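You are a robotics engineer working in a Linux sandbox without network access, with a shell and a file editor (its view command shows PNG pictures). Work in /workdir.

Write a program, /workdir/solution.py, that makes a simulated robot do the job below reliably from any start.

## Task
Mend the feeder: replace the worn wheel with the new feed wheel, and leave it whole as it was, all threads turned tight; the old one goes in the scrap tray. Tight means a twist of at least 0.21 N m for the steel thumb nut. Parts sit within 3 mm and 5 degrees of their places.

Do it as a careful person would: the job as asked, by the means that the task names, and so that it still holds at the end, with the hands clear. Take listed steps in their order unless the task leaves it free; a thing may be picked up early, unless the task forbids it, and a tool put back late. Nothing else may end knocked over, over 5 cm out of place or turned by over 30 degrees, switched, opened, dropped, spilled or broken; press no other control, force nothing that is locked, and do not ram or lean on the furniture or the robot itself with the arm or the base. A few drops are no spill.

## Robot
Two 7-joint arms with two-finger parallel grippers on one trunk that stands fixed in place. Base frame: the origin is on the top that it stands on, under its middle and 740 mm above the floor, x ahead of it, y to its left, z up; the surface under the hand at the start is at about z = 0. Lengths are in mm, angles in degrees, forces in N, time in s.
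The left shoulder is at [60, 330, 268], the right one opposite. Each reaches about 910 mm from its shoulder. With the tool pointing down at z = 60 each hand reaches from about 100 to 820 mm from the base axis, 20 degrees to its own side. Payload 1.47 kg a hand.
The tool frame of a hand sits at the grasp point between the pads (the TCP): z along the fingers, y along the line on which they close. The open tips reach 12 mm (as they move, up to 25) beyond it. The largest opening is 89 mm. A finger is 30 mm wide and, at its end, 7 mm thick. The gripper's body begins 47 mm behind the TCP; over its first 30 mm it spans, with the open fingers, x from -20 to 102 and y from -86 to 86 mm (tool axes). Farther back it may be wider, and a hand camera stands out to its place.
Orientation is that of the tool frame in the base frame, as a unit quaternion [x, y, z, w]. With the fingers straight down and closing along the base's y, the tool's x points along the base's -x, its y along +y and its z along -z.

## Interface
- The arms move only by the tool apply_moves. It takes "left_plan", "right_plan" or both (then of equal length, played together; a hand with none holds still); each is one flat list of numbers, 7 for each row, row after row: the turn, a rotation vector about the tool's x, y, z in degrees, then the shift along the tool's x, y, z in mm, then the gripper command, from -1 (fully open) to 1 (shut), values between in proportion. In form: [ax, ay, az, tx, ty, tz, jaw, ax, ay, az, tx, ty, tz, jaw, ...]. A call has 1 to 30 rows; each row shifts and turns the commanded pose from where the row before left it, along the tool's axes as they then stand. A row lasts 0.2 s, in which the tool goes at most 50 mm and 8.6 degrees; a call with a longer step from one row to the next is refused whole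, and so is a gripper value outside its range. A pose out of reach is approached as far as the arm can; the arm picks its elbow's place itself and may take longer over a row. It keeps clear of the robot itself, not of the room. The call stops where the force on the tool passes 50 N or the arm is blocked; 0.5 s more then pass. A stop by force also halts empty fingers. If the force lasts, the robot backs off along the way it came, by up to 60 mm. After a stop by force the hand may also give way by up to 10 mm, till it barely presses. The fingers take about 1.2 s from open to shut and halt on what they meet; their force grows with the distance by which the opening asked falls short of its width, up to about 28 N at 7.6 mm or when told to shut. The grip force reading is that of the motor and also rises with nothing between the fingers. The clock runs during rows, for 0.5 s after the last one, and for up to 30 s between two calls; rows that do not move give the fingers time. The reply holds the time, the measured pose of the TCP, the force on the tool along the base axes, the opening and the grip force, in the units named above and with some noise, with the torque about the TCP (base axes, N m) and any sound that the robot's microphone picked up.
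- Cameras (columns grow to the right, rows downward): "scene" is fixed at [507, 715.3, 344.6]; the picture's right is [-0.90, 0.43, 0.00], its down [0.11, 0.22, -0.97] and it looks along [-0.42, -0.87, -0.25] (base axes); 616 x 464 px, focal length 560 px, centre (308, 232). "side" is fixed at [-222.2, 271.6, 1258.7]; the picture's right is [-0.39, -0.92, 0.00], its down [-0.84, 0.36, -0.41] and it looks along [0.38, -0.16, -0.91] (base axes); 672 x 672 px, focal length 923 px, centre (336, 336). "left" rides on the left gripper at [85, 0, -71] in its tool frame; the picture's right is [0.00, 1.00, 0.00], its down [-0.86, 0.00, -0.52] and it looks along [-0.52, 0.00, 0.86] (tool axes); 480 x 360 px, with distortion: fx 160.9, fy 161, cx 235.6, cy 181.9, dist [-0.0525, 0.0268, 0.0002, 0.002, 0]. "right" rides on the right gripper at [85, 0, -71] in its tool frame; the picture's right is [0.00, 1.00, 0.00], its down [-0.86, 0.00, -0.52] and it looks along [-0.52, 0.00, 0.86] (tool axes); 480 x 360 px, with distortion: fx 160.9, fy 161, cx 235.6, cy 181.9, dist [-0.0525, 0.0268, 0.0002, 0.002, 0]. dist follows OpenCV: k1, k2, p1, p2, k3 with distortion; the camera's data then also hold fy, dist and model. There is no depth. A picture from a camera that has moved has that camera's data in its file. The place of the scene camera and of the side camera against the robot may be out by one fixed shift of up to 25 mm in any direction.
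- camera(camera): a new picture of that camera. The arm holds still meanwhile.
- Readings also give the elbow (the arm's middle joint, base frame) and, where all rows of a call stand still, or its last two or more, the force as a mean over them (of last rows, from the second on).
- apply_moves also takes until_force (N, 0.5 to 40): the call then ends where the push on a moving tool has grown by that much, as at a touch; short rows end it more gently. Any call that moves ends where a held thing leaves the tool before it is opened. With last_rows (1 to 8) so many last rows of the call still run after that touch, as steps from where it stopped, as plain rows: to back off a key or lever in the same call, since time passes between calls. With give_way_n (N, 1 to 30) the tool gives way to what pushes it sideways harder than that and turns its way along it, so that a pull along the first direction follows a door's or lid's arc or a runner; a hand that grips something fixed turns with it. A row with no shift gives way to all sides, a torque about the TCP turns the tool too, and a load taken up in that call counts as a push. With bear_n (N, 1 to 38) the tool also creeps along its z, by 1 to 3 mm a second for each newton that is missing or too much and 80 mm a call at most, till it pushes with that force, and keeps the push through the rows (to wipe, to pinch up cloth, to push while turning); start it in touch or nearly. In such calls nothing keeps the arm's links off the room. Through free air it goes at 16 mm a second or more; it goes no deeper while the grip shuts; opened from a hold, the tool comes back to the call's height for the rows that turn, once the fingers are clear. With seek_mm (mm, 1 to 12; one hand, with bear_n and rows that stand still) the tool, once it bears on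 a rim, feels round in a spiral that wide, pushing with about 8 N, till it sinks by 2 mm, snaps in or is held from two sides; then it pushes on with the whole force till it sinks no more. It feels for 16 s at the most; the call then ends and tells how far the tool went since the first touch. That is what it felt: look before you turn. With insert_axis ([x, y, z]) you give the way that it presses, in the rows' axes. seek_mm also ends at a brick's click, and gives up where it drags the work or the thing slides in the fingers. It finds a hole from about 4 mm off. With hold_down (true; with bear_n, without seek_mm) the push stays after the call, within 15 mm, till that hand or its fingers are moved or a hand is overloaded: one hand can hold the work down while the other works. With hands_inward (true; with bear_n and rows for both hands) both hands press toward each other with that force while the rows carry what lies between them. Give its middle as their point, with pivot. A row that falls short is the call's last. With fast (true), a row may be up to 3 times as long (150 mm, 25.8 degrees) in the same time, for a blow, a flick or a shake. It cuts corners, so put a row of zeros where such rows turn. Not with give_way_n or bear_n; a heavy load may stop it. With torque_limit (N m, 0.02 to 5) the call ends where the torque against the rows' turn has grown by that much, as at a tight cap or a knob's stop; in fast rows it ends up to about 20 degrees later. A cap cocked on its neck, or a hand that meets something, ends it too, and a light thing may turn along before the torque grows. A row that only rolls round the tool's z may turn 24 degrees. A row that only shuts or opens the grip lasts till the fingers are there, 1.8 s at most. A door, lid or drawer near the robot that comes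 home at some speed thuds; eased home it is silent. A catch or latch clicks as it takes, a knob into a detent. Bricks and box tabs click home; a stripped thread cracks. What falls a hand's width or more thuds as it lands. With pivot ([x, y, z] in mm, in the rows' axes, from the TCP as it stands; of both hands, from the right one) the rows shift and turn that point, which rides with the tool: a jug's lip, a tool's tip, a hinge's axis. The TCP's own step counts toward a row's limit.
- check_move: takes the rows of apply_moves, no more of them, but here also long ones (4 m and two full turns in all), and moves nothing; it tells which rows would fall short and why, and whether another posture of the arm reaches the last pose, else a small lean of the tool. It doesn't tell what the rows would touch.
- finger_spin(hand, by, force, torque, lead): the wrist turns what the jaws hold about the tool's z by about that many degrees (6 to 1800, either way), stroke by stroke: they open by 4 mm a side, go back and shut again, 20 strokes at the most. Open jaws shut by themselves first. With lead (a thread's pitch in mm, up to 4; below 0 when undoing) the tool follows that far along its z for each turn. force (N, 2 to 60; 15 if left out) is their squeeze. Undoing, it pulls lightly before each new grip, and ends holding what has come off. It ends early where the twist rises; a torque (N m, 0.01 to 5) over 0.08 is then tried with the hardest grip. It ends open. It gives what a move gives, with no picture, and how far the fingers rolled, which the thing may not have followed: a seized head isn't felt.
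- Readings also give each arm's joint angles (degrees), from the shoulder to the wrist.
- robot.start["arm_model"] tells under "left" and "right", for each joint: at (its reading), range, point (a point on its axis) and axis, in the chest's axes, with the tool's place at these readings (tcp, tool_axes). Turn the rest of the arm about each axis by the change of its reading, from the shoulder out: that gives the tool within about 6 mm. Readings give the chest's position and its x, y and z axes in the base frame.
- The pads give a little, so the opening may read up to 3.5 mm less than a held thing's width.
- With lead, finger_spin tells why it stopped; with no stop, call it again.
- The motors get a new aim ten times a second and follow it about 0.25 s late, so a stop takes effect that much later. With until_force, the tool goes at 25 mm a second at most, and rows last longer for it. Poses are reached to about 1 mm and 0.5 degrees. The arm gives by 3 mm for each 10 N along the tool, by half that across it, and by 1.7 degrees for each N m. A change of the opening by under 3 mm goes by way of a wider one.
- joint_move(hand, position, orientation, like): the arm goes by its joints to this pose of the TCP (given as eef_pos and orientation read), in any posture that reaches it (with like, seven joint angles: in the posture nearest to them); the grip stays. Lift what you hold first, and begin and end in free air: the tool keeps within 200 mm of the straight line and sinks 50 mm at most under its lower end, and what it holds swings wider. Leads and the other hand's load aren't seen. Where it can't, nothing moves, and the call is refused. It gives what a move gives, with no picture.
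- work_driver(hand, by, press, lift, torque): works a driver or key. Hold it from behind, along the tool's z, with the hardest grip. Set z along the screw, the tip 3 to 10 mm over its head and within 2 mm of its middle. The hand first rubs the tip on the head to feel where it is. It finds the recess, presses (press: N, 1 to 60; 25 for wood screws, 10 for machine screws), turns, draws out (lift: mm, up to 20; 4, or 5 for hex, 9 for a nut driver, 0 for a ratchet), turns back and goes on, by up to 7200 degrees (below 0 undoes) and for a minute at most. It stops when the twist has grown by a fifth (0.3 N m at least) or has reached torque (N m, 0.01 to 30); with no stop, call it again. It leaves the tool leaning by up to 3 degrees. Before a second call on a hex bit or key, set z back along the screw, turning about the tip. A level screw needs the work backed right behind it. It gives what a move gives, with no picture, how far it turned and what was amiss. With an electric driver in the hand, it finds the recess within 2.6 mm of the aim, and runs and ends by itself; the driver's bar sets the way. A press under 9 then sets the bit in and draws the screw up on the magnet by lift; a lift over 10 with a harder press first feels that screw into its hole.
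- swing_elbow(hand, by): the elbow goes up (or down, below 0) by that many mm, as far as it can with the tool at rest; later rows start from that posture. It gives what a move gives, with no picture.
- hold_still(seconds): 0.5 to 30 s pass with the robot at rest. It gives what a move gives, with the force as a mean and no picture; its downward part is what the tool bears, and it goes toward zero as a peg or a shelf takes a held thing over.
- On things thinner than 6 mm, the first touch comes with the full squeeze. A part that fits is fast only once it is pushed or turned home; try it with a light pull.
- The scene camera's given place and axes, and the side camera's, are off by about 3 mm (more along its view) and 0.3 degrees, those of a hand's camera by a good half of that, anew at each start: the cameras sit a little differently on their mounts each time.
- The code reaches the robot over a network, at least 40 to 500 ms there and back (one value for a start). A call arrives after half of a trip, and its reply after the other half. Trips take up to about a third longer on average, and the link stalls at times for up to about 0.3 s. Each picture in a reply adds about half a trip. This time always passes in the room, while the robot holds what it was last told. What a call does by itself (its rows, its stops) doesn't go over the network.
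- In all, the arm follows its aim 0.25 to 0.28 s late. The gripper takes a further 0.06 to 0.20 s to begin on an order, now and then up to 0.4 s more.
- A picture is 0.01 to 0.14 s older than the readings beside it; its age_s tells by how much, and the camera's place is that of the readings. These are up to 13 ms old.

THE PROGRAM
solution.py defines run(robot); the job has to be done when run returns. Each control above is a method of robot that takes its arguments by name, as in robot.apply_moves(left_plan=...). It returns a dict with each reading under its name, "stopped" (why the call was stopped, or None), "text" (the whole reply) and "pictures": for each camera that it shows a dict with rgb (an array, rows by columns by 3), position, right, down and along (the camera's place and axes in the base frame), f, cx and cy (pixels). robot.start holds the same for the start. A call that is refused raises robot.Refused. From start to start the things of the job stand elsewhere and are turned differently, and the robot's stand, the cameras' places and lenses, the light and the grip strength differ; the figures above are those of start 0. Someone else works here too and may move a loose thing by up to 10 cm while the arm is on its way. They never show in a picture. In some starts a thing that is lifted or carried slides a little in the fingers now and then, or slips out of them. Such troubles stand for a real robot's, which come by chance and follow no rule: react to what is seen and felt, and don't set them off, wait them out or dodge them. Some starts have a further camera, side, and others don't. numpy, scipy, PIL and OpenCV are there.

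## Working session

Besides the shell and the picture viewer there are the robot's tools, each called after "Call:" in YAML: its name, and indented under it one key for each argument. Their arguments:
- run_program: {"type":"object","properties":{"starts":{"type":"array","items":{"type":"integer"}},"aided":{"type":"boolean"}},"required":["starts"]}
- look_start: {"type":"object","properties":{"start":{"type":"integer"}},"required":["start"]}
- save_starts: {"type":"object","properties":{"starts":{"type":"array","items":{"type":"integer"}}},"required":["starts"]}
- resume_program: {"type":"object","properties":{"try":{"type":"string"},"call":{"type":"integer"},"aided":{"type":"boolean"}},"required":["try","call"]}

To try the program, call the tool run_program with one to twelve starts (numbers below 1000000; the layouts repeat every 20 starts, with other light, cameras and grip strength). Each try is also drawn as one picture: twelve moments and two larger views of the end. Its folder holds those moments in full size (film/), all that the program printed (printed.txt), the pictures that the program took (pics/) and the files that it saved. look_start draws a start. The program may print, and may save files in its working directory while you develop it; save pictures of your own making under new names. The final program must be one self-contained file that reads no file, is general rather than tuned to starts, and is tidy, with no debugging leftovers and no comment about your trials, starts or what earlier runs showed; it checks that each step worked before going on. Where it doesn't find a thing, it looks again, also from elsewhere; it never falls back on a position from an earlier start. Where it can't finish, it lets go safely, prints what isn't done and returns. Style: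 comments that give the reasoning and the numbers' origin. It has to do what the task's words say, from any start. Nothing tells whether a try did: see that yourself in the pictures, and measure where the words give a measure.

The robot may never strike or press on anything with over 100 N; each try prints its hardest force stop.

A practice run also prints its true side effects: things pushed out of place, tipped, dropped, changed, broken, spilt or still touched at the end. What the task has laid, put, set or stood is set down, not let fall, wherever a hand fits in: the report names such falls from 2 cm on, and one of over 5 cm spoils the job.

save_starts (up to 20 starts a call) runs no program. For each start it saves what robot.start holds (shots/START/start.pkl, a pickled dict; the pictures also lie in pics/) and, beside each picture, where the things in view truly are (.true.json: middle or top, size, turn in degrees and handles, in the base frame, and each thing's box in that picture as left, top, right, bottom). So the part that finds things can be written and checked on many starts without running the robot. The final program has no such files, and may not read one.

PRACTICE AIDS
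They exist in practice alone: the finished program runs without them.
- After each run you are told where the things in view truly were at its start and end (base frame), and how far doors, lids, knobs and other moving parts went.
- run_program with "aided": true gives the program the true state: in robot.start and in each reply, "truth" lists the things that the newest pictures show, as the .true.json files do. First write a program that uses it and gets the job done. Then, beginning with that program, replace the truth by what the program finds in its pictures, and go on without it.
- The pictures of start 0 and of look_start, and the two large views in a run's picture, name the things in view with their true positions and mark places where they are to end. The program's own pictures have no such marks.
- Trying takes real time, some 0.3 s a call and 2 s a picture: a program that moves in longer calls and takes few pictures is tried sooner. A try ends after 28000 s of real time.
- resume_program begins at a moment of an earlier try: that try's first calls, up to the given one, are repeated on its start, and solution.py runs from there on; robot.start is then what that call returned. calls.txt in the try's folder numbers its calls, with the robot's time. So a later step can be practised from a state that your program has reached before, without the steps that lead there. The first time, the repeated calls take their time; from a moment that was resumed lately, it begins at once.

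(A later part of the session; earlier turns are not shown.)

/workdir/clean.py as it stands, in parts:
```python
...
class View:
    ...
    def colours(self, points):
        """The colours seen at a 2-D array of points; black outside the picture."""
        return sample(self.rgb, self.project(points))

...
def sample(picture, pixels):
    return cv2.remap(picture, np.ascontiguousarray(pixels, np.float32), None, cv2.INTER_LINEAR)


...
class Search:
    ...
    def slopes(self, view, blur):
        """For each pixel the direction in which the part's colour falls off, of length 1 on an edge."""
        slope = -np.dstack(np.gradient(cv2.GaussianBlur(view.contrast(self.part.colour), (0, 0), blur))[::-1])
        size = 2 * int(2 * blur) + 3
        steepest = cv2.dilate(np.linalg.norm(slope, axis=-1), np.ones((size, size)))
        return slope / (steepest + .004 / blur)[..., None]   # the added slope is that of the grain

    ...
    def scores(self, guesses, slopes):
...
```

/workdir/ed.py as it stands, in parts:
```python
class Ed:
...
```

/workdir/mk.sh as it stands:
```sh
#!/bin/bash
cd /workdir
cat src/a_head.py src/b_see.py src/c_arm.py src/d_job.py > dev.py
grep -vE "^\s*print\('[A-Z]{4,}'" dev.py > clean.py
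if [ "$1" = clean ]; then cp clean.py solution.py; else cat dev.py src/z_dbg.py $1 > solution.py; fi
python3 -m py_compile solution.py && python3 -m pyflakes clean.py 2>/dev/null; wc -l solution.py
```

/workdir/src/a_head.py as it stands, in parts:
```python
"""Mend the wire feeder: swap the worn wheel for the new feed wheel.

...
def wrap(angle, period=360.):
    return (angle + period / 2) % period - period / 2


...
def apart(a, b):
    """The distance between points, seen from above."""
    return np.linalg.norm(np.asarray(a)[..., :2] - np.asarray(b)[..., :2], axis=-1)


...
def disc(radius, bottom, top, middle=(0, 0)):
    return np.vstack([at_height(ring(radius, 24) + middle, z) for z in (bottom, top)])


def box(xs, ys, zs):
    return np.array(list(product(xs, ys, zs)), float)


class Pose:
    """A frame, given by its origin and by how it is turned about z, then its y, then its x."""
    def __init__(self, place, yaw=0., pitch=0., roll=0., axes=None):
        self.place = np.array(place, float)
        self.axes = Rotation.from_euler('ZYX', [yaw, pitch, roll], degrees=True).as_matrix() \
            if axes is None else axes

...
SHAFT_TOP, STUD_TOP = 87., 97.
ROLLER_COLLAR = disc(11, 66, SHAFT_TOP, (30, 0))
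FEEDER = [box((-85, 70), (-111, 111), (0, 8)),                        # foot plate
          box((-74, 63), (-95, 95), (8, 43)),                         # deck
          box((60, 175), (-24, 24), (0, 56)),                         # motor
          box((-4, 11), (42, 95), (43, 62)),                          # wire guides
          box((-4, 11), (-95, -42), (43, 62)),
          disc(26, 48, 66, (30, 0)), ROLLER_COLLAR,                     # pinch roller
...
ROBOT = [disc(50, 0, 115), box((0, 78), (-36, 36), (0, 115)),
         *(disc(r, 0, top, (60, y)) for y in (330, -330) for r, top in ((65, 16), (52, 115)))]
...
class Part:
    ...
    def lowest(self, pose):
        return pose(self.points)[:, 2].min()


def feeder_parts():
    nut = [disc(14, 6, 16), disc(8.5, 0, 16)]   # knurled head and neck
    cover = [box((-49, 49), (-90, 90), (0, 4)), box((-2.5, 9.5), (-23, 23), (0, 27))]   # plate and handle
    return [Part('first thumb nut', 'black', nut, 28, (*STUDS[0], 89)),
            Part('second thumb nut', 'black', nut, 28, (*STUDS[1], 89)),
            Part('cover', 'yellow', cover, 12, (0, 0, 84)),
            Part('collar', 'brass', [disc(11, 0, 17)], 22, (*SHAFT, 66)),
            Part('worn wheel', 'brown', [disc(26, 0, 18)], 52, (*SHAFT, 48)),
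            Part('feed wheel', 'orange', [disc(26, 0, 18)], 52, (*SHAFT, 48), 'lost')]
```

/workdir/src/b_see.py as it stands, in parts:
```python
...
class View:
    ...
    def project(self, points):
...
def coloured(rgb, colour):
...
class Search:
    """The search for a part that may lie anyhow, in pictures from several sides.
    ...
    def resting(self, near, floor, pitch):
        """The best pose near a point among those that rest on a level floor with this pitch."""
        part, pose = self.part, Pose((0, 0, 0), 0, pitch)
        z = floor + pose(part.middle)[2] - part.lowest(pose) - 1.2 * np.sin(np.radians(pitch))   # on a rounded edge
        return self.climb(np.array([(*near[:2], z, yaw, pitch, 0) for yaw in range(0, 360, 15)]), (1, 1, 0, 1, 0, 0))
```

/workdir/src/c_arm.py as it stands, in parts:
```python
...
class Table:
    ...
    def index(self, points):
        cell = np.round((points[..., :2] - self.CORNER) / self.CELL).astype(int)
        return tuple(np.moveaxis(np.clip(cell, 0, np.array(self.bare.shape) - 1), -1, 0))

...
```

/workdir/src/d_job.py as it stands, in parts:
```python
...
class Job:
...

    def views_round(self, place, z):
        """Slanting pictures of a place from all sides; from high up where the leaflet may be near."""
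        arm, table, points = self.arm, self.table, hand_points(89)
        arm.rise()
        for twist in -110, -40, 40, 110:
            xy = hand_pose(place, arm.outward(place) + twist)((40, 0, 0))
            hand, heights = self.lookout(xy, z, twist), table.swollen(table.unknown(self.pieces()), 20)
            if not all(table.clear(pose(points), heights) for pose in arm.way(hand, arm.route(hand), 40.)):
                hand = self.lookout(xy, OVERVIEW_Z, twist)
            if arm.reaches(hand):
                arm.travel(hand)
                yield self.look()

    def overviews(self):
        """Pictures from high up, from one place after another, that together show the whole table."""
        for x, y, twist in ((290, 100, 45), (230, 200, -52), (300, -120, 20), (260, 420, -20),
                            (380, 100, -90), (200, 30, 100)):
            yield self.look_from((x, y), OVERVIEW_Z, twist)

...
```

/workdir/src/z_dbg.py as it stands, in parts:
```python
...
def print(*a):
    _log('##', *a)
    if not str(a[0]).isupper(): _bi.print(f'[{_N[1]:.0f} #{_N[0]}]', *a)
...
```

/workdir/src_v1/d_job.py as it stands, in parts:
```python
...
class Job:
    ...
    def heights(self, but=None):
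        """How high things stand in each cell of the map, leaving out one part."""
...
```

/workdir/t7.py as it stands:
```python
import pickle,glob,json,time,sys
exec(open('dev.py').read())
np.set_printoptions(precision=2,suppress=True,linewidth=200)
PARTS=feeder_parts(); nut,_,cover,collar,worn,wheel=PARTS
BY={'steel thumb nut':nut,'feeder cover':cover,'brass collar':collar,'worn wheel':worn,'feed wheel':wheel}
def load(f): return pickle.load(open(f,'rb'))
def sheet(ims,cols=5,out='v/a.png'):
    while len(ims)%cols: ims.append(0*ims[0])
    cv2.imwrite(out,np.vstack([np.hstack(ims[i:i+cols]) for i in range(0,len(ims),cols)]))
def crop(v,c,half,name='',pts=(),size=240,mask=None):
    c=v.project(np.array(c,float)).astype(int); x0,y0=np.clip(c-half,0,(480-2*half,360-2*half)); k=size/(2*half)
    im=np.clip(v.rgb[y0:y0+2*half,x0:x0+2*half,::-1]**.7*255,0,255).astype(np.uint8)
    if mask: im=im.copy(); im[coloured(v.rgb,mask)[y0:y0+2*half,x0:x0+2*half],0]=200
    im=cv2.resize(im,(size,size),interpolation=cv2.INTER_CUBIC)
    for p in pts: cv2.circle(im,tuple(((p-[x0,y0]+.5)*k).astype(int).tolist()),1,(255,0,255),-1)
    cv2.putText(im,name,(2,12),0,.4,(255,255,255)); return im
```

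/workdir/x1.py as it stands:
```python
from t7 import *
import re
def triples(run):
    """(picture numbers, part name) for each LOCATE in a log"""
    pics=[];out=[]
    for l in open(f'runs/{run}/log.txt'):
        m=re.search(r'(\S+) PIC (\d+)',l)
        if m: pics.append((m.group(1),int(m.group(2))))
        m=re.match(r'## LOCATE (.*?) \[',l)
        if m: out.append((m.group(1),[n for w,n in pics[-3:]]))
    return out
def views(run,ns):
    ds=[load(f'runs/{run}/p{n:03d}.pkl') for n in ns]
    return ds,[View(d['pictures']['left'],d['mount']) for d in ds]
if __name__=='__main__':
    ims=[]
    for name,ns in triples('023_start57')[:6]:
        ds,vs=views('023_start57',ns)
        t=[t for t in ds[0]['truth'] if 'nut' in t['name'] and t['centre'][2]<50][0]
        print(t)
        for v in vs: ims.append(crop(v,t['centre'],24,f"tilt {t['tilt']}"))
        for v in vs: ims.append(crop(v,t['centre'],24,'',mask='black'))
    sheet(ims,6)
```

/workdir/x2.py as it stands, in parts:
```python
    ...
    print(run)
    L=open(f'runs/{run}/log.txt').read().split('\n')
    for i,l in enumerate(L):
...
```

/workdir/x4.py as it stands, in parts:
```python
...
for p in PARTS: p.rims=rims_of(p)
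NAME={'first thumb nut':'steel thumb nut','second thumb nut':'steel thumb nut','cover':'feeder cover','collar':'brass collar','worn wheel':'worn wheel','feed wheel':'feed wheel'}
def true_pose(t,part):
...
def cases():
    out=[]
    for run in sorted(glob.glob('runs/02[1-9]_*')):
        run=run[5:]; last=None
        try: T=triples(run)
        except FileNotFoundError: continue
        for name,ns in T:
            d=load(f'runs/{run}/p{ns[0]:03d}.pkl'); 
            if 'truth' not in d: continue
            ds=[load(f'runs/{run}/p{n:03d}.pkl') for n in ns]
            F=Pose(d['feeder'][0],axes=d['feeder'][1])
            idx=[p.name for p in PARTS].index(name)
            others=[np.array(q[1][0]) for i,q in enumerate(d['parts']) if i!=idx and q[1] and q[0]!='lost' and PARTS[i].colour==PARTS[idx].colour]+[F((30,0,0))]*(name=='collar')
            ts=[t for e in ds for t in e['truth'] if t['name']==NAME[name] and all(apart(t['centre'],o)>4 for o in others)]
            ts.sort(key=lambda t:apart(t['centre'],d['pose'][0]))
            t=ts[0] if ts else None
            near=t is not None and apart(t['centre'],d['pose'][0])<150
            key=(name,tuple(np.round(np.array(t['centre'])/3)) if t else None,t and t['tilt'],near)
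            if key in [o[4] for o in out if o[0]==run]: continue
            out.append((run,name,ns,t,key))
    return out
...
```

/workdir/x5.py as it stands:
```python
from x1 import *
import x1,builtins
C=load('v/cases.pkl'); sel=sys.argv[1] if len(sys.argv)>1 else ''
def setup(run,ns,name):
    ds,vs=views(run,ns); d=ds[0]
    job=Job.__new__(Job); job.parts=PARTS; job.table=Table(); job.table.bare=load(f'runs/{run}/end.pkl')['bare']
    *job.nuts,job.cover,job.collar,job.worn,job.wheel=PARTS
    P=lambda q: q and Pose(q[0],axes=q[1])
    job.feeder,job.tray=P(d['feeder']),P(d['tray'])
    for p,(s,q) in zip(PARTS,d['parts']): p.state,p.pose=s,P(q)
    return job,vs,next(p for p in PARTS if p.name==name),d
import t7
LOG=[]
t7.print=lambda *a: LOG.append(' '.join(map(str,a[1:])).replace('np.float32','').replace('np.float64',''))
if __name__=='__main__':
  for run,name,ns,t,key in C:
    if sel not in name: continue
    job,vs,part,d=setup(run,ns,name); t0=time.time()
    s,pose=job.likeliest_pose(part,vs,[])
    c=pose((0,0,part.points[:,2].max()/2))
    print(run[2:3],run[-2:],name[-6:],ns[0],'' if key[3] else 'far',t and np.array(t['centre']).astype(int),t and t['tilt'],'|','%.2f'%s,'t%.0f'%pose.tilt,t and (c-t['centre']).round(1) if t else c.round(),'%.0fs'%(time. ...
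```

View /workdir/v/a.png

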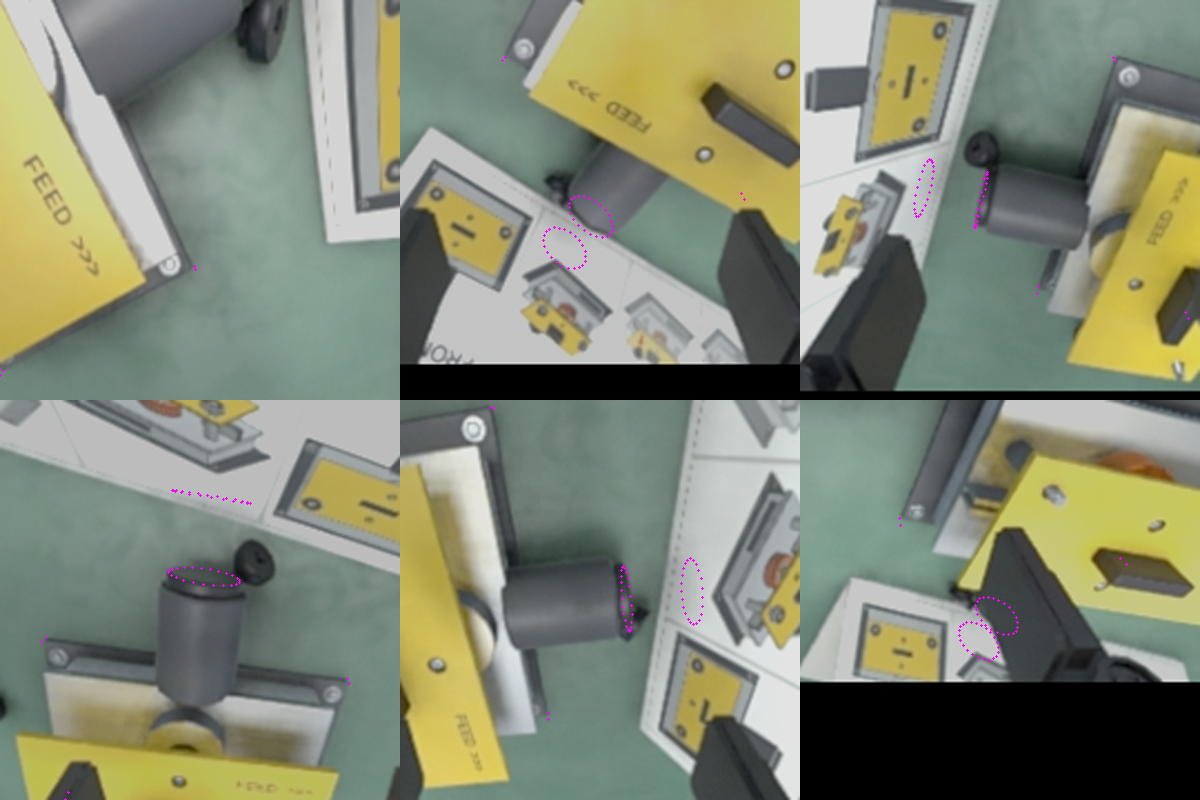

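```bash
cd /workdir && cp -r src src_v2 && cat ed.py && cat > e30.py <<'E'
from ed import Ed
with Ed('a_head.py') as e:
    e("box((60, 175), (-24, 24), (0, 56)), ", "box((60, 136), (-24, 24), (0, 56)), ")
    e("""ROLLER_COLLAR = disc(11, 66, SHAFT_TOP, (30, 0))
""", """ROLLER_COLLAR = disc(11, 66, SHAFT_TOP, (30, 0))
DECK_TOP = box((-74, 63), (-95, 95), (43,))
""")
with Ed('b_see.py') as e:
    e("""    def __init__(self, part, views, look_alikes):
""", """    def __init__(self, part, views, scenery):
        \"\"\"scenery: convex pieces, lowest first, each with whether it might be taken for the part.\"\"\"
""")
    e("""            mask = np.float32(coloured(view.rgb, part.colour))
            mask[195:, :190] = mask[195:, 285:] = 0   # the wide open fingers
            for points in look_alikes:
                cv2.fillConvexPoly(mask, cv2.convexHull(np.int32(view.project(points).round())), 0)
            self.masks.append(cv2.GaussianBlur(mask, (0, 0), .7))
""", """            blank = np.zeros(view.rgb.shape[:2], np.float32)
            for points, alike in scenery:
                cv2.fillConvexPoly(blank, cv2.convexHull(np.int32(view.project(points).round())), float(alike))
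            blank[195:, :190] = blank[195:, 285:] = 1   # the wide open fingers
            self.masks.append(cv2.GaussianBlur(coloured(view.rgb, part.colour) * (1 - blank), (0, 0), .7))
""")
    e("""        slope = -np.dstack(np.gradient(cv2.GaussianBlur(view.contrast(self.part.colour), (0, 0), blur))[::-1])
""", """        # The new wheel's side may lie in deep shade, like that of the collar.
        contrast = view.contrast('brass' if self.part.colour == 'orange' else self.part.colour)
        slope = -np.dstack(np.gradient(cv2.GaussianBlur(contrast, (0, 0), blur))[::-1])
""")
with Ed('d_job.py') as e:
    e("abs(wrap(pose.yaw, part.period)) < 7", "abs(wrap(pose.yaw, part.period)) < 12")
    e("""        look_alikes = [other.pose(other.points) for other in self.parts if other.radius == part.radius and other.placed]
        look_alikes += [self.feeder(ROLLER_COLLAR), *ruled_out]
        if part.is_nut:
            look_alikes.append(self.cover.pose(self.cover.solid[1]))
        search = Search(part, views, look_alikes)
""", """        search = Search(part, views, self.scenery(part) + [(points, True) for points in ruled_out])
""")
    e("""    def likeliest_pose(self, part""", """    def scenery(self, part):
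        \"\"\"The pieces that might be taken for a part, and those that hide them, lowest first.\"\"\"
        pieces = [(self.feeder(ROLLER_COLLAR), True)]
        if part.is_nut:
            pieces += [(piece, True) for piece in (*ROBOT[:2], *map(self.feeder, FEEDER))]
            pieces.append((self.feeder(DECK_TOP), False))
        for other in self.parts:
            if other.placed and other.radius == part.radius:
                pieces.append((other.pose(other.points), True))
            elif other.placed and other.is_cover and part.is_nut:
                pieces += zip(map(other.pose, other.solid), (False, True))   # its handle is black
        return sorted(pieces, key=lambda piece: piece[0][:, 2].max())

    def likeliest_pose(self, part""")
    e("""        middle = pose(part.middle)
        floors = [z for z in np.unique(heights[apart(table.cells, middle) < size]) if abs(part.lowest(pose) - z) < 10]
        fits = [search.resting(middle, floor, pitch) for floor, pitch in product(floors, part.rests)]
""", """        middle = pose(part.middle)
        levels = np.unique(heights[apart(table.cells, middle) < part.radius + 3])
        floors = [z for z in levels if abs(part.lowest(pose) - z) < 10 or len(levels) == 1]
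        fits = [search.resting(middle, floor, pitch) for floor, pitch in product(floors, part.rests)]
""")
    e("return max([(score - .08, pose), *fits]", "return max([(score - (.08 if len(levels) > 1 else .2), pose), *fits]")
E
python3 e30.py && ./mk.sh && cat > y5.py <<'E'
from x5 import *
import re
NAME={'first thumb nut':'steel thumb nut','second thumb nut':'steel thumb nut','cover':'feeder cover','collar':'brass collar','worn wheel':'worn wheel','feed wheel':'feed wheel'}
def groups(run):
    pics=[];out=[]
    for l in open(f'runs/{run}/log.txt'):
        m=re.search(r'(\S+) PIC (\d+)',l)
        if m:
            w=m.group(1)
            if 'locate' in w: pics.append((w,int(m.group(2))))
        m=re.match(r'## LOCATE (.*?) \[',l)
        if m:
            o=[n for w,n in pics if 'overviews' in w]; r=[n for w,n in pics if 'views_round' in w][-4:]
            if len(o)>=6: out.append((m.group(1),o[-6:],'over'))
            out.append((m.group(1),r,'round')); pics=[]
    return out
def cases2(pat):
    out=[]
    for run in sorted(glob.glob(pat)):
        run=run[5:]
        for name,ns,kind in groups(run):
            ds=[load(f'runs/{run}/p{n:03d}.pkl') for n in ns]; d=ds[0]
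            F=Pose(d['feeder'][0],axes=d['feeder'][1]); idx=[p.name for p in PARTS].index(name)
            others=[np.array(q[1][0]) for i,q in enumerate(d['parts']) if i!=idx and q[1] and q[0]!='lost' and PARTS[i].colour==PARTS[idx].colour]+[F((30,0,0))]*(name=='collar')
            ts=[t for e in ds for t in e.get('truth',[]) if t['name']==NAME[name] and all(apart(t['centre'],o)>4 for o in others)]
            if not ts: continue
            ts.sort(key=lambda t:apart(t['centre'],d['pose'][0])); t=ts[0]
            mid=np.mean([e['pose'][0] for e in ds],0)
            near=apart(t['centre'],mid)<150
            key=(name,tuple(np.round(np.array(t['centre'])/8)),t['tilt'],near,kind,None if near or kind=='over' else tuple(np.round(mid[:2]/100)))
            if key in [o[4] for o in out if o[0]==run]: continue
            out.append((run,name,ns,t,key))
    return out
if __name__=='__main__':
    C2=cases2('runs/02[5-9]_*')+cases2('runs/0[3-9]*'); pickle.dump(C2,open('v/cases2.pkl','wb')); print(len(C2))
E
python3 y5.py; cat > y6.py <<'E'
from x5 import *
C=load(sys.argv[2] if len(sys.argv)>2 else 'v/cases2.pkl')
for run,name,ns,t,key in C:
    if sel not in name: continue
    job,vs,part,d=setup(run,ns,name); t0=time.time()
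    s,pose=job.likeliest_pose(part,vs,[])
    c=pose((0,0,part.points[:,2].max()/2))
    print(run[1:3],run[-2:],name[-6:],ns[0],len(ns),'' if key[3] else 'far',t and np.array(t['centre']).astype(int),t and t['tilt'],'|','%.2f'%s,'t%.0f'%pose.tilt,t and (c-t['centre']).round(1) if t else c.round(),'%.0fs'%(time.time()-t0),LOG[-1][:90],flush=True)
E
(python3 y6.py nut > v/o1.txt &  python3 y6.py wheel > v/o2.txt; python3 y6.py co > v/o3.txt; wait); cat v/o1.txt v/o2.txt v/o3.txt
```

```text
class Ed:
    def __init__(s,f): s.f='/workdir/src/'+f; s.s=open(s.f).read()
    def __enter__(s): return s
    def __call__(s,a,b):
        assert s.s.count(a)==1,(s.s.count(a),a)
        s.s=s.s.replace(a,b)
    def between(s,a,b,new):
        i=s.s.index(a); j=s.s.index(b,i); s.s=s.s[:i]+new+s.s[j:]
    def __exit__(s,t,*a):
        if t is None: open(s.f,'w').write(s.s)
1526 solution.py
76
25 60 mb nut 6 4 far [ 25 -34   8] 180 | 0.19 t50 [404.5  29.3   3.1] 5s 0.34 121 [((0.09), 0, 0), ((0.19), 50, -1), ((0.17), 90, -1), ((0.14), 180, 0)]
25 60 mb nut 10 6 far [ 25 -34   8] 180 | 0.30 t90 [404.3  29.7   4.8] 8s 0.39 102 [((0.21), 0, 0), ((0.26), 50, -1), ((0.3), 90, -1), ((0.19), 180, 0)]
25 60 mb nut 16 4 far [ 25 -34   8] 180 | 0.18 t90 [407.8 -38.9   4.8] 5s 0.29 147 [((0.14), 0, 0), ((0.17), 50, -1), ((0.18), 90, -1), ((0.15), 180, 0)]
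25 60 mb nut 24 4 far [ 25 -34   8] 180 | 0.17 t50 [272.3  52.6  21.1] 5s 0.24 81 [((0.12), 0, 18), ((0.17), 50, 17), ((0.17), 90, 17), ((0.12), 180, 18)]
25 60 mb nut 96 4 far [ 25 -34   8] 180 | 0.22 t50 [486.6 -67.6   3.1] 5s 0.22 56 [((0.14), 0, 0), ((0.22), 50, -1), ((0.19), 90, -1), ((0.15), 180, 0)]
25 63 mb nut 6 4  [190 -47   8] 180 | 0.67 t180 [-0.9  1.4  0. ] 4s 0.73 179 [((0.34), 0, 0), ((0.46), 50, -1), ((0.38), 90, -1), ((0.67), 180, 0)]
25 63 mb nut 10 4  [263 262  13] 90 | 0.58 t90 [-0.1  1.6 -0.2] 5s 0.6 92 [((0.42), 0, 0), ((0.44), 50, -1), ((0.58), 90, -1), ((0.35), 180, 0)]
25 63 mb nut 14 4  [229 -25  11] 50 | 0.62 t50 [-0.2  1.2  0.1] 7s 0.7 47 [((0.58), 0, 0), ((0.62), 50, -1), ((0.5), 90, -1), ((0.43), 180, 0)]
25 63 mb nut 18 4  [230 -26   8] 0 | 0.73 t0 [-0.6  0.1  0. ] 5s 0.75 171 [((0.73), 0, 0), ((0.6), 50, -1), ((0.5), 90, -1), ((0.56), 180, 0)]
25 63 mb nut 107 4  [190 -94   8] 0 | 0.70 t0 [ 0.4 -0.3  0. ] 5s 0.72 172 [((0.7), 0, 0), ((0.57), 50, -1), ((0.53), 90, -1), ((0.53), 180, 0)]
25 66 mb nut 7 4 far [254 531   8] 0 | 0.31 t50 [-163.3 -313.5   21.1] 6s 0.42 155 [((0.23), 0, 18), ((0.31), 50, 17), ((0.25), 90, 17), ((0.28), 180, 18)]
25 66 mb nut 11 4 far [254 531   8] 0 | 0.24 t90 [-178.  -311.    22.8] 6s 0.29 115 [((0.14), 0, 18), ((0.22), 50, 17), ((0.24), 90, 17), ((0.15), 180, 18)]
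25 66 mb nut 15 4 far [254 531   8] 0 | 0.16 t90 [-457.9 -518.8    4.8] 5s 0.23 102 [((0.13), 0, 0), ((0.14), 50, -1), ((0.16), 90, -1), ((0.15), 180, 0)]
25 66 mb nut 19 6 far [254 531   8] 0 | 0.31 t50 [-164.4 -315.4   21.1] 9s 0.33 59 [((0.19), 0, 18), ((0.31), 50, 17), ((0.26), 90, 17), ((0.18), 180, 18)]
25 66 mb nut 25 4 far [254 531   8] 0 | 0.25 t90 [ 254.7 -444.5    4.8] 6s 0.32 62 [((0.16), 0, 0), ((0.2), 50, -1), ((0.25), 90, -1), ((0.17), 180, 0)]
25 66 mb nut 29 4 far [254 531   8] 0 | 0.27 t50 [-163.7 -314.9   21.1] 6s 0.34 124 [((0.18), 0, 18), ((0.27), 50, 17), ((0.21), 90, 17), ((0.19), 180, 18)]
25 66 mb nut 37 4 far [254 531   8] 0 | 0.25 t50 [-163.3 -318.2   21.1] 6s 0.27 45 [((0.16), 0, 18), ((0.25), 50, 17), ((0.19), 90, 17), ((0.15), 180, 18)]
25 66 mb nut 47 4 far [254 531   8] 0 | 0.20 t50 [-172.8 -311.6   21.1] 6s 0.26 106 [((0.13), 0, 18), ((0.2), 50, 17), ((0.2), 90, 17), ((0.19), 180, 18)]
25 66 mb nut 59 4 far [254 531   8] 0 | 0.30 t50 [-178.7 -317.7    3.1] 6s 0.33 145 [((0.23), 0, 0), ((0.3), 50, -1), ((0.28), 90, -1), ((0.24), 180, 0)]
25 71 mb nut 6 4 far [ 54 102   8] 180 | 0.53 t180 [ 0.9 -0.9  0. ] 6s 0.58 168 [((0.39), 0, 0), ((0.41), 50, -1), ((0.4), 90, -1), ((0.53), 180, 0)]
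25 71 mb nut 10 4  [ 54 102   8] 180 | 0.69 t180 [ 0.5 -0.6  0. ] 6s 0.73 170 [((0.44), 0, 0), ((0.53), 50, -1), ((0.41), 90, -1), ((0.69), 180, 0)]
25 71 mb nut 14 4  [186 181   8] 0 | 0.66 t0 [-0.3 -1.4  0. ] 6s 0.7 9 [((0.66), 0, 0), ((0.55), 50, -1), ((0.5), 90, -1), ((0.53), 180, 0)]
25 71 mb nut 22 4  [226 -28   8] 0 | 0.63 t0 [ 0.3 -0.9  0. ] 6s 0.66 7 [((0.63), 0, 0), ((0.51), 50, -1), ((0.43), 90, -1), ((0.52), 180, 0)]
25 73 mb nut 6 4  [133 -23   8] 0 | 0.72 t0 [-0.3 -0.1  0. ] 6s 0.76 3 [((0.72), 0, 0), ((0.58), 50, -1), ((0.58), 90, -1), ((0.61), 180, 0)]
25 73 mb nut 10 4 far [ 75 288   8] 0 | 0.25 t50 [ -8.8 -56.1  21.1] 6s 0.35 66 [((0.19), 0, 18), ((0.25), 50, 17), ((0.2), 90, 17), ((0.22), 180, 18)]
25 73 mb nut 14 4 far [ 75 288   8] 0 | 0.26 t44 [-1.9 -2.9 -2.1] 2s 0.34 44 []
25 73 mb nut 18 6 far [ 75 288   8] 0 | 0.24 t50 [-300.4   58.4    3.1] 9s 0.3 144 [((0.21), 0, 0), ((0.24), 50, -1), ((0.23), 90, -1), ((0.21), 180, 0)]
25 73 mb nut 40 4 far [ 75 288   8] 0 | 0.27 t54 [ 1.3 -4.5  1. ] 2s 0.35 54 []
25 73 mb nut 122 4 far [ 75 288   8] 0 | 0.29 t90 [ 273.8 -259.7    4.8] 6s 0.37 96 [((0.24), 0, 0), ((0.24), 50, -1), ((0.29), 90, -1), ((0.16), 180, 0)]
25 74 mb nut 7 4  [307 416   8] 0 | 0.76 t0 [-0.2  0.6  0. ] 6s 0.79 4 [((0.76), 0, 0), ((0.62), 50, -1), ((0.54), 90, -1), ((0.64), 180, 0)]
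25 76 mb nut 6 4 far [ 99 266   8] 0 | 0.43 t0 [-0.  -0.8  0. ] 6s 0.47 172 [((0.43), 0, 0), ((0.33), 50, -1), ((0.36), 90, -1), ((0.32), 180, 0)]
25 76 mb nut 10 4  [ 99 266   8] 0 | 0.65 t0 [-0.2  0.2  0. ] 6s 0.69 177 [((0.65), 0, 0), ((0.52), 50, -1), ((0.51), 90, -1), ((0.53), 180, 0)]
25 76 mb nut 14 4 far [-36  66   8] 0 | 0.29 t50 [9.9 2.4 3.1] 6s 0.3 64 [((0.26), 0, 0), ((0.29), 50, -1), ((0.26), 90, -1), ((0.22), 180, 0)]
25 76 mb nut 18 6 far [-36  66   8] 0 | 0.55 t180 [-3.4 -1.4  0. ] 9s 0.56 9 [((0.54), 0, 0), ((0.51), 50, -1), ((0.52), 90, -1), ((0.55), 180, 0)]
25 76 mb nut 24 4  [-36  66   8] 0 | 0.52 t180 [-1.7 -1.3  0. ] 6s 0.56 11 [((0.49), 0, 0), ((0.46), 50, -1), ((0.51), 90, -1), ((0.52), 180, 0)]
25 77 mb nut 7 4  [369 254  13] 90 | 0.51 t95 [ 0.9  0.2 -3.4] 5s 0.59 95 [((0.41), 0, 0), ((0.42), 50, -1), ((0.5), 90, -1), ((0.35), 180, 0)]
25 77 mb nut 11 4  [349 292   8] 0 | 0.69 t0 [ 1.2 -0.5  0. ] 6s 0.76 18 [((0.69), 0, 0), ((0.57), 50, -1), ((0.51), 90, -1), ((0.64), 180, 0)]
25 77 mb nut 39 4 far [483 104  12] 61 | 0.33 t50 [ 0.8 -1.4 -0.9] 6s 0.36 59 [((0.27), 0, 0), ((0.33), 50, -1), ((0.3), 90, -1), ((0.28), 180, 0)]
25 77 mb nut 43 4  [483 104  12] 61 | 0.50 t50 [ 1.3 -0.6 -0.9] 6s 0.55 58 [((0.48), 0, 0), ((0.5), 50, -1), ((0.39), 90, -1), ((0.43), 180, 0)]
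25 77 mb nut 51 4  [488 108  11] 50 | 0.56 t50 [ 0.9 -0.2  0.1] 6s 0.6 47 [((0.52), 0, 0), ((0.56), 50, -1), ((0.41), 90, -1), ((0.46), 180, 0)]
25 77 mb nut 55 4  [493 113  11] 50 | 0.65 t50 [1.  0.1 0.1] 6s 0.7 44 [((0.58), 0, 0), ((0.65), 50, -1), ((0.47), 90, -1), ((0.53), 180, 0)]
25 63  wheel 59 2  [ 179 -240   13] 0 | 0.60 t0 [-1.8  1.5  0. ] 2s 0.67 18 [((0.6), 0, 4), ((0.33), 90, 3)]
25 63  wheel 61 4  [186 503   9] 0 | 0.65 t0 [0.  0.1 0. ] 4s 0.69 12 [((0.65), 0, 0), ((0.29), 90, -1)]
25 63  wheel 72 4  [246  56   9] 0 | 0.63 t0 [ 0.5 -0.2  0. ] 4s 0.75 170 [((0.63), 0, 0), ((0.33), 90, -1)]
25 63  wheel 80 4  [217 500   9] 0 | 0.76 t0 [-0.7  0.8  0. ] 4s 0.82 3 [((0.76), 0, 0), ((0.34), 90, -1)]
25 71  wheel 41 3  [ 221 -113   26] 90 | 0.55 t90 [-1.5 -1.8 -1.2] 2s 0.57 89 [((0.26), 0, 0), ((0.55), 90, -1)]
25 71  wheel 48 4  [469 199   9] 0 | 0.75 t0 [0.6 0.1 0. ] 3s 0.81 4 [((0.75), 0, 0), ((0.39), 90, -1)]
25 71  wheel 52 4  [465 226   9] 0 | 0.74 t0 [ 0.  -0.5  0. ] 4s 0.8 2 [((0.74), 0, 0), ((0.4), 90, -1)]
25 71  wheel 64 4  [490 258   9] 0 | 0.77 t0 [-0.1 -0.8  0. ] 3s 0.83 2 [((0.77), 0, 0), ((0.4), 90, -1)]
25 71  wheel 68 4  [492 266   9] 0 | 0.77 t0 [ 0.3 -0.7  0. ] 3s 0.82 1 [((0.77), 0, 0), ((0.39), 90, -1)]
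25 71  wheel 74 4  [505 212   9] 0 | 0.78 t0 [-0.4 -1.8  0. ] 4s 0.84 1 [((0.78), 0, 0), ((0.42), 90, -1)]
25 71  wheel 78 4  [467 201   9] 0 | 0.74 t0 [ 0.5 -0.1  0. ] 4s 0.81 178 [((0.74), 0, 0), ((0.4), 90, -1)]
25 71  wheel 90 4  [476 198   9] 0 | 0.75 t0 [ 0.4 -0.7  0. ] 4s 0.81 2 [((0.75), 0, 0), ((0.39), 90, -1)]
25 74  wheel 36 4  [360  55   9] 180 | 0.78 t0 [-0.7  0.6  0. ] 3s 0.83 5 [((0.78), 0, 0), ((0.43), 90, -1)]
25 74  wheel 48 4  [381  51   9] 180 | 0.76 t0 [-0.4  0.5  0. ] 4s 0.81 4 [((0.76), 0, 0), ((0.33), 90, -1)]
25 74  wheel 56 4  [377  52   9] 180 | 0.75 t0 [-0.5  0.4  0. ] 4s 0.81 179 [((0.75), 0, 0), ((0.33), 90, -1)]
25 76  wheel 50 4  [316  11   9] 0 | 0.72 t0 [-0.7  1.1  0. ] 4s 0.74 3 [((0.72), 0, 0), ((0.33), 90, -1)]
25 76  wheel 64 4  [212  32  26] 90 | 0.75 t90 [-0.2  0.5 -1.2] 4s 0.77 91 [((0.25), 0, 0), ((0.75), 90, -1)]
25 76  wheel 68 4  [351   3   9] 180 | 0.79 t0 [-0.6  0.5  0. ] 3s 0.82 1 [((0.79), 0, 0), ((0.33), 90, -1)]
25 76  wheel 96 4  [351   5   9] 180 | 0.79 t0 [-0.7  0.9  0. ] 3s 0.81 178 [((0.79), 0, 0), ((0.33), 90, -1)]
25 77  wheel 20 4  [320 130  72] 0 | 0.58 t177 [ 0.5  0.  -0.2] 3s 0.66 177 [((0.51), 0, 66), ((0.21), 90, 65)]
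25 63 cover 23 4  [143 130  97] 1 | 0.83 t0 [-0.   0.4  0.5] 6s 0.83 1 [((0.82), 0, 83), ((0.83), 0, 84), ((0.77), 0, 87)]
25 63 collar 28 4 far [258 289  10] 90 | 0.74 t90 [ 0.1 -0.4 -0.2] 4s 0.76 85 [((0.68), 0, 0), ((0.74), 90, -1)]
25 63 collar 32 4  [258 289  10] 90 | 0.77 t90 [ 0.3  1.  -0.2] 4s 0.78 91 [((0.67), 0, 0), ((0.77), 90, -1)]
25 63 collar 36 4  [170 513   9] 0 | 0.77 t90 [0.3 0.8 0.8] 4s 0.79 167 [((0.74), 0, 0), ((0.77), 90, -1)]
25 63 collar 40 4  [259 215  10] 90 | 0.79 t90 [ 0.7  0.5 -0.2] 4s 0.8 90 [((0.65), 0, 0), ((0.79), 90, -1)]
25 63 collar 44 4  [262 214   9] 0 | 0.75 t90 [-0.2  1.   0.8] 4s 0.82 13 [((0.74), 0, 0), ((0.75), 90, -1)]
25 63 cover 94 4  [328 442  14] 0 | 0.91 t0 [-0.7  0.4 -0.5] 4s 0.91 0 [((0.91), 0, 0)]
25 63 mb nut 107 4  [190 -94   8] 0 | 0.70 t0 [ 0.5 -0.3  0. ] 6s 0.72 173 [((0.7), 0, 0), ((0.56), 50, -1), ((0.53), 90, -1), ((0.53), 180, 0)]
25 66 mb nut 7 4 far [254 531   8] 0 | 0.31 t50 [-163.3 -313.5   21.1] 6s 0.39 47 [((0.23), 0, 18), ((0.31), 50, 17), ((0.25), 90, 17), ((0.28), 180, 18)]
25 66 mb nut 11 4 far [254 531   8] 0 | 0.24 t90 [-178.  -311.    22.8] 6s 0.27 66 [((0.14), 0, 18), ((0.22), 50, 17), ((0.24), 90, 17), ((0.15), 180, 18)]
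25 66 mb nut 15 4 far [254 531   8] 0 | 0.16 t90 [-457.9 -518.8    4.8] 6s 0.23 102 [((0.12), 0, 0), ((0.14), 50, -1), ((0.16), 90, -1), ((0.15), 180, 0)]
25 66 mb nut 19 6 far [254 531   8] 0 | 0.31 t50 [-164.4 -315.5   21.1] 9s 0.33 119 [((0.19), 0, 18), ((0.31), 50, 17), ((0.26), 90, 17), ((0.16), 180, 18)]
25 66 mb nut 25 4 far [254 531   8] 0 | 0.25 t90 [ 254.6 -444.5    4.8] 6s 0.32 63 [((0.16), 0, 0), ((0.2), 50, -1), ((0.25), 90, -1), ((0.17), 180, 0)]
25 66 mb nut 29 4 far [254 531   8] 0 | 0.27 t50 [-163.7 -314.9   21.1] 6s 0.35 125 [((0.18), 0, 18), ((0.27), 50, 17), ((0.21), 90, 17), ((0.19), 180, 18)]
25 66 mb nut 37 4 far [254 531   8] 0 | 0.25 t50 [-163.3 -318.2   21.1] 6s 0.27 47 [((0.16), 0, 18), ((0.25), 50, 17), ((0.19), 90, 17), ((0.15), 180, 18)]
25 66 mb nut 47 4 far [254 531   8] 0 | 0.20 t50 [-174.1 -315.    21.1] 6s 0.27 107 [((0.13), 0, 18), ((0.2), 50, 17), ((0.19), 90, 17), ((0.19), 180, 18)]
25 66 mb nut 59 4 far [254 531   8] 0 | 0.31 t50 [-178.7 -317.7    3.1] 6s 0.33 146 [((0.23), 0, 0), ((0.31), 50, -1), ((0.28), 90, -1), ((0.24), 180, 0)]
25 71 mb nut 22 4  [226 -28   8] 0 | 0.63 t0 [ 0.2 -0.9  0. ] 6s 0.66 6 [((0.63), 0, 0), ((0.51), 50, -1), ((0.43), 90, -1), ((0.52), 180, 0)]
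25 71 cover 30 4  [344  80  97] 1 | 0.83 t0 [-0.3 -0.5  0.5] 7s 0.83 1 [((0.83), 0, 83), ((0.83), 0, 84), ((0.77), 0, 87)]
25 73 mb nut 10 4 far [ 75 288   8] 0 | 0.25 t50 [ -8.8 -56.1  21.1] 5s 0.35 65 [((0.19), 0, 18), ((0.25), 50, 17), ((0.21), 90, 17), ((0.22), 180, 18)]
25 73 mb nut 14 4 far [ 75 288   8] 0 | 0.25 t90 [ 276.5 -126.4    4.8] 5s 0.3 89 [((0.16), 0, 0), ((0.19), 50, -1), ((0.25), 90, -1), ((0.15), 180, 0)]
25 73 mb nut 18 6 far [ 75 288   8] 0 | 0.39 t125 [-2.6  0.2 -4.1] 3s 0.47 125 []
25 73 mb nut 40 4 far [ 75 288   8] 0 | 0.27 t63 [ 2.1 -3.8  3.1] 2s 0.35 63 []
25 73 mb nut 122 4 far [ 75 288   8] 0 | 0.36 t50 [ 4.2 -8.2  3.1] 6s 0.38 130 [((0.18), 0, 0), ((0.36), 50, -1), ((0.21), 90, -1), ((0.13), 180, 0)]
25 74 mb nut 7 4  [307 416   8] 0 | 0.76 t0 [-0.2  0.6  0. ] 6s 0.79 176 [((0.76), 0, 0), ((0.62), 50, -1), ((0.54), 90, -1), ((0.64), 180, 0)]
25 74 collar 12 4  [243 182  53] 0 | 0.77 t0 [-0.6  0.8 -1.5] 4s 0.8 171 [((0.77), 0, 43), ((0.75), 90, 42)]
25 74 collar 16 4  [250 183  53] 0 | 0.76 t90 [-0.7  0.8 -0.2] 4s 0.78 25 [((0.76), 0, 43), ((0.76), 90, 42)]
25 74 collar 20 4  [253 185  53] 0 | 0.76 t90 [-0.4  0.1 -0.2] 4s 0.78 26 [((0.75), 0, 43), ((0.76), 90, 42)]
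25 74 collar 28 4  [186  79   9] 0 | 0.79 t0 [-1.1  0.8 -0.5] 4s 0.83 169 [((0.79), 0, 0), ((0.77), 90, -1)]
25 76 mb nut 14 4 far [-36  66   8] 0 | 0.29 t50 [9.4 3.3 3.1] 6s 0.3 63 [((0.26), 0, 0), ((0.29), 50, -1), ((0.26), 90, -1), ((0.22), 180, 0)]
25 76 mb nut 18 6 far [-36  66   8] 0 | 0.55 t180 [-3.4 -1.4  0. ] 9s 0.53 96 [((0.54), 0, 0), ((0.51), 50, -1), ((0.52), 90, -1), ((0.55), 180, 0)]
25 76 mb nut 24 4  [-36  66   8] 0 | 0.52 t180 [-1.7 -1.3 -0. ] 6s 0.56 11 [((0.49), 0, 0), ((0.46), 50, -1), ((0.51), 90, -1), ((0.52), 180, 0)]
25 76 collar 45 4  [319 180  75] 0 | 0.74 t0 [ 0.4  0.8 -0.5] 4s 0.74 1 [((0.74), 0, 66), ((0.6), 90, 65)]
25 76 cover 113 4  [349 410  14] 0 | 0.91 t0 [ 0.   0.8 -0.5] 4s 0.92 0 [((0.91), 0, 0)]
25 77 mb nut 7 4  [369 254  13] 90 | 0.50 t95 [ 0.9  0.3 -3.6] 6s 0.58 95 [((0.41), 0, 0), ((0.42), 50, -1), ((0.5), 90, -1), ((0.35), 180, 0)]
25 77 mb nut 11 4  [349 292   8] 0 | 0.69 t0 [ 1.2 -0.6  0. ] 6s 0.76 16 [((0.69), 0, 0), ((0.57), 50, -1), ((0.51), 90, -1), ((0.64), 180, 0)]
25 77 collar 16 4  [454 255   9] 0 | 0.73 t0 [ 0.6  0.7 -0.5] 4s 0.76 175 [((0.73), 0, 0), ((0.65), 90, -1)]
```

```bash
cd /workdir && cat > y7.py <<'E'
from x5 import *
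C=load('v/cases2.pkl'); ims=[]
for run,name,ns,t,key in C:
    if name!='collar' or not key[3]: continue
    ds,vs=views(run,ns)
    for v in vs: ims.append(crop(v,t['centre'],16,f"{run[-2:]} {ns[0]} t{t['tilt']}",size=150))
sheet(ims,8)
run='025_start66'
job,vs,part,d=setup(run,range(19,25),'second thumb nut')
S=Search(part,vs,job.scenery(part))
g=np.array([[254,531,11,0,0,0.]])
for v,m in zip(vs,S.masks):
    px=v.project(g[:,:3]); print(px, sample(m,px[None]), v.colours(g[None,:,:3]))
print(S.scores(g,[S.slopes(v,.8) for v in vs]))
E
python3 y7.py
```

```text
[[ 62.78 142.54]] [[1.]] [[[0.07 0.08 0.09]]]
[[229.03 229.92]] [[0.98]] [[[0.06 0.08 0.08]]]
[[120.76 252.46]] [[0.]] [[[0.09 0.11 0.12]]]
[[188.7  127.16]] [[1.]] [[[0.11 0.13 0.14]]]
[[346.11 215.68]] [[0.]] [[[0.06 0.08 0.08]]]
[[-130.47 -213.73]] [[0.]] [[[0. 0. 0.]]]
[0.34]
```

View /workdir/v/a.png

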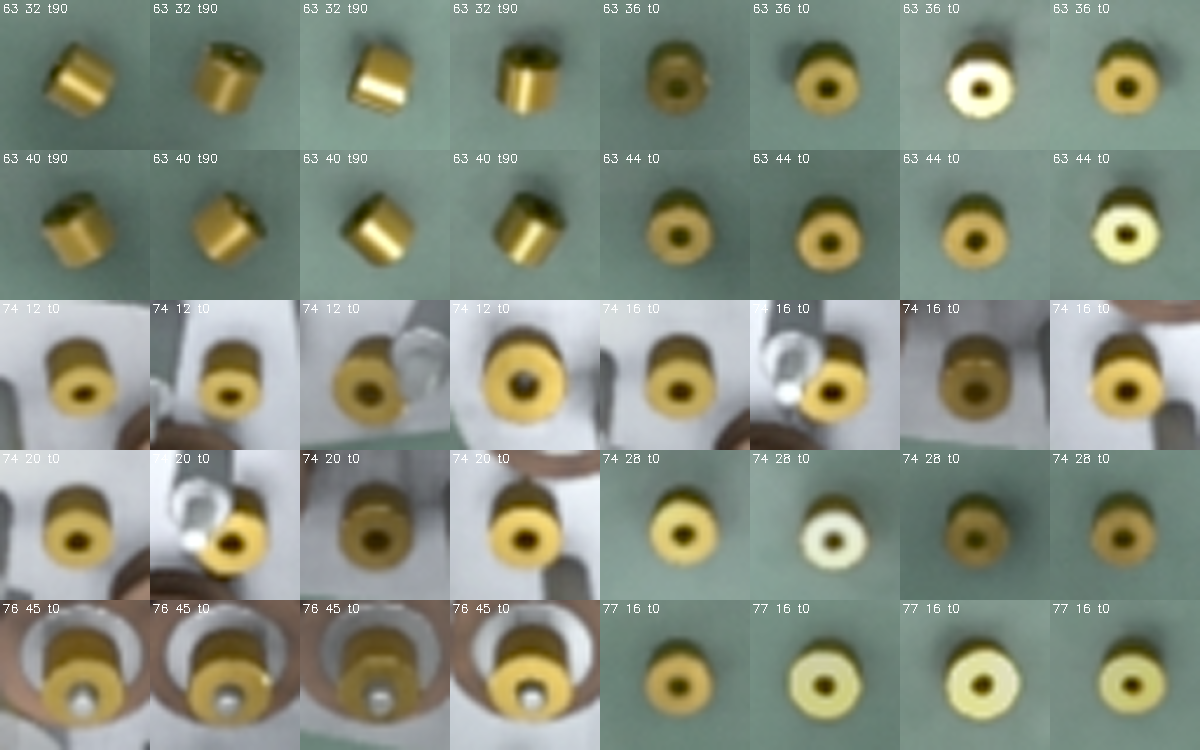

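```bash
cd /workdir && cat > y8.py <<'E'
from x5 import *
ds,vs=views('025_start66',range(19,25))
ims=[]
for v in vs:
    im=np.clip(v.rgb[...,::-1]**.7*255,0,255).astype(np.uint8).copy()
    cv2.circle(im,tuple(v.project(np.array([254,531,8.])).astype(int).tolist()),12,(255,0,255),1)
    ims.append(im[:290])
sheet(ims,2)
E
python3 y8.py
```

```text
(no output)
```

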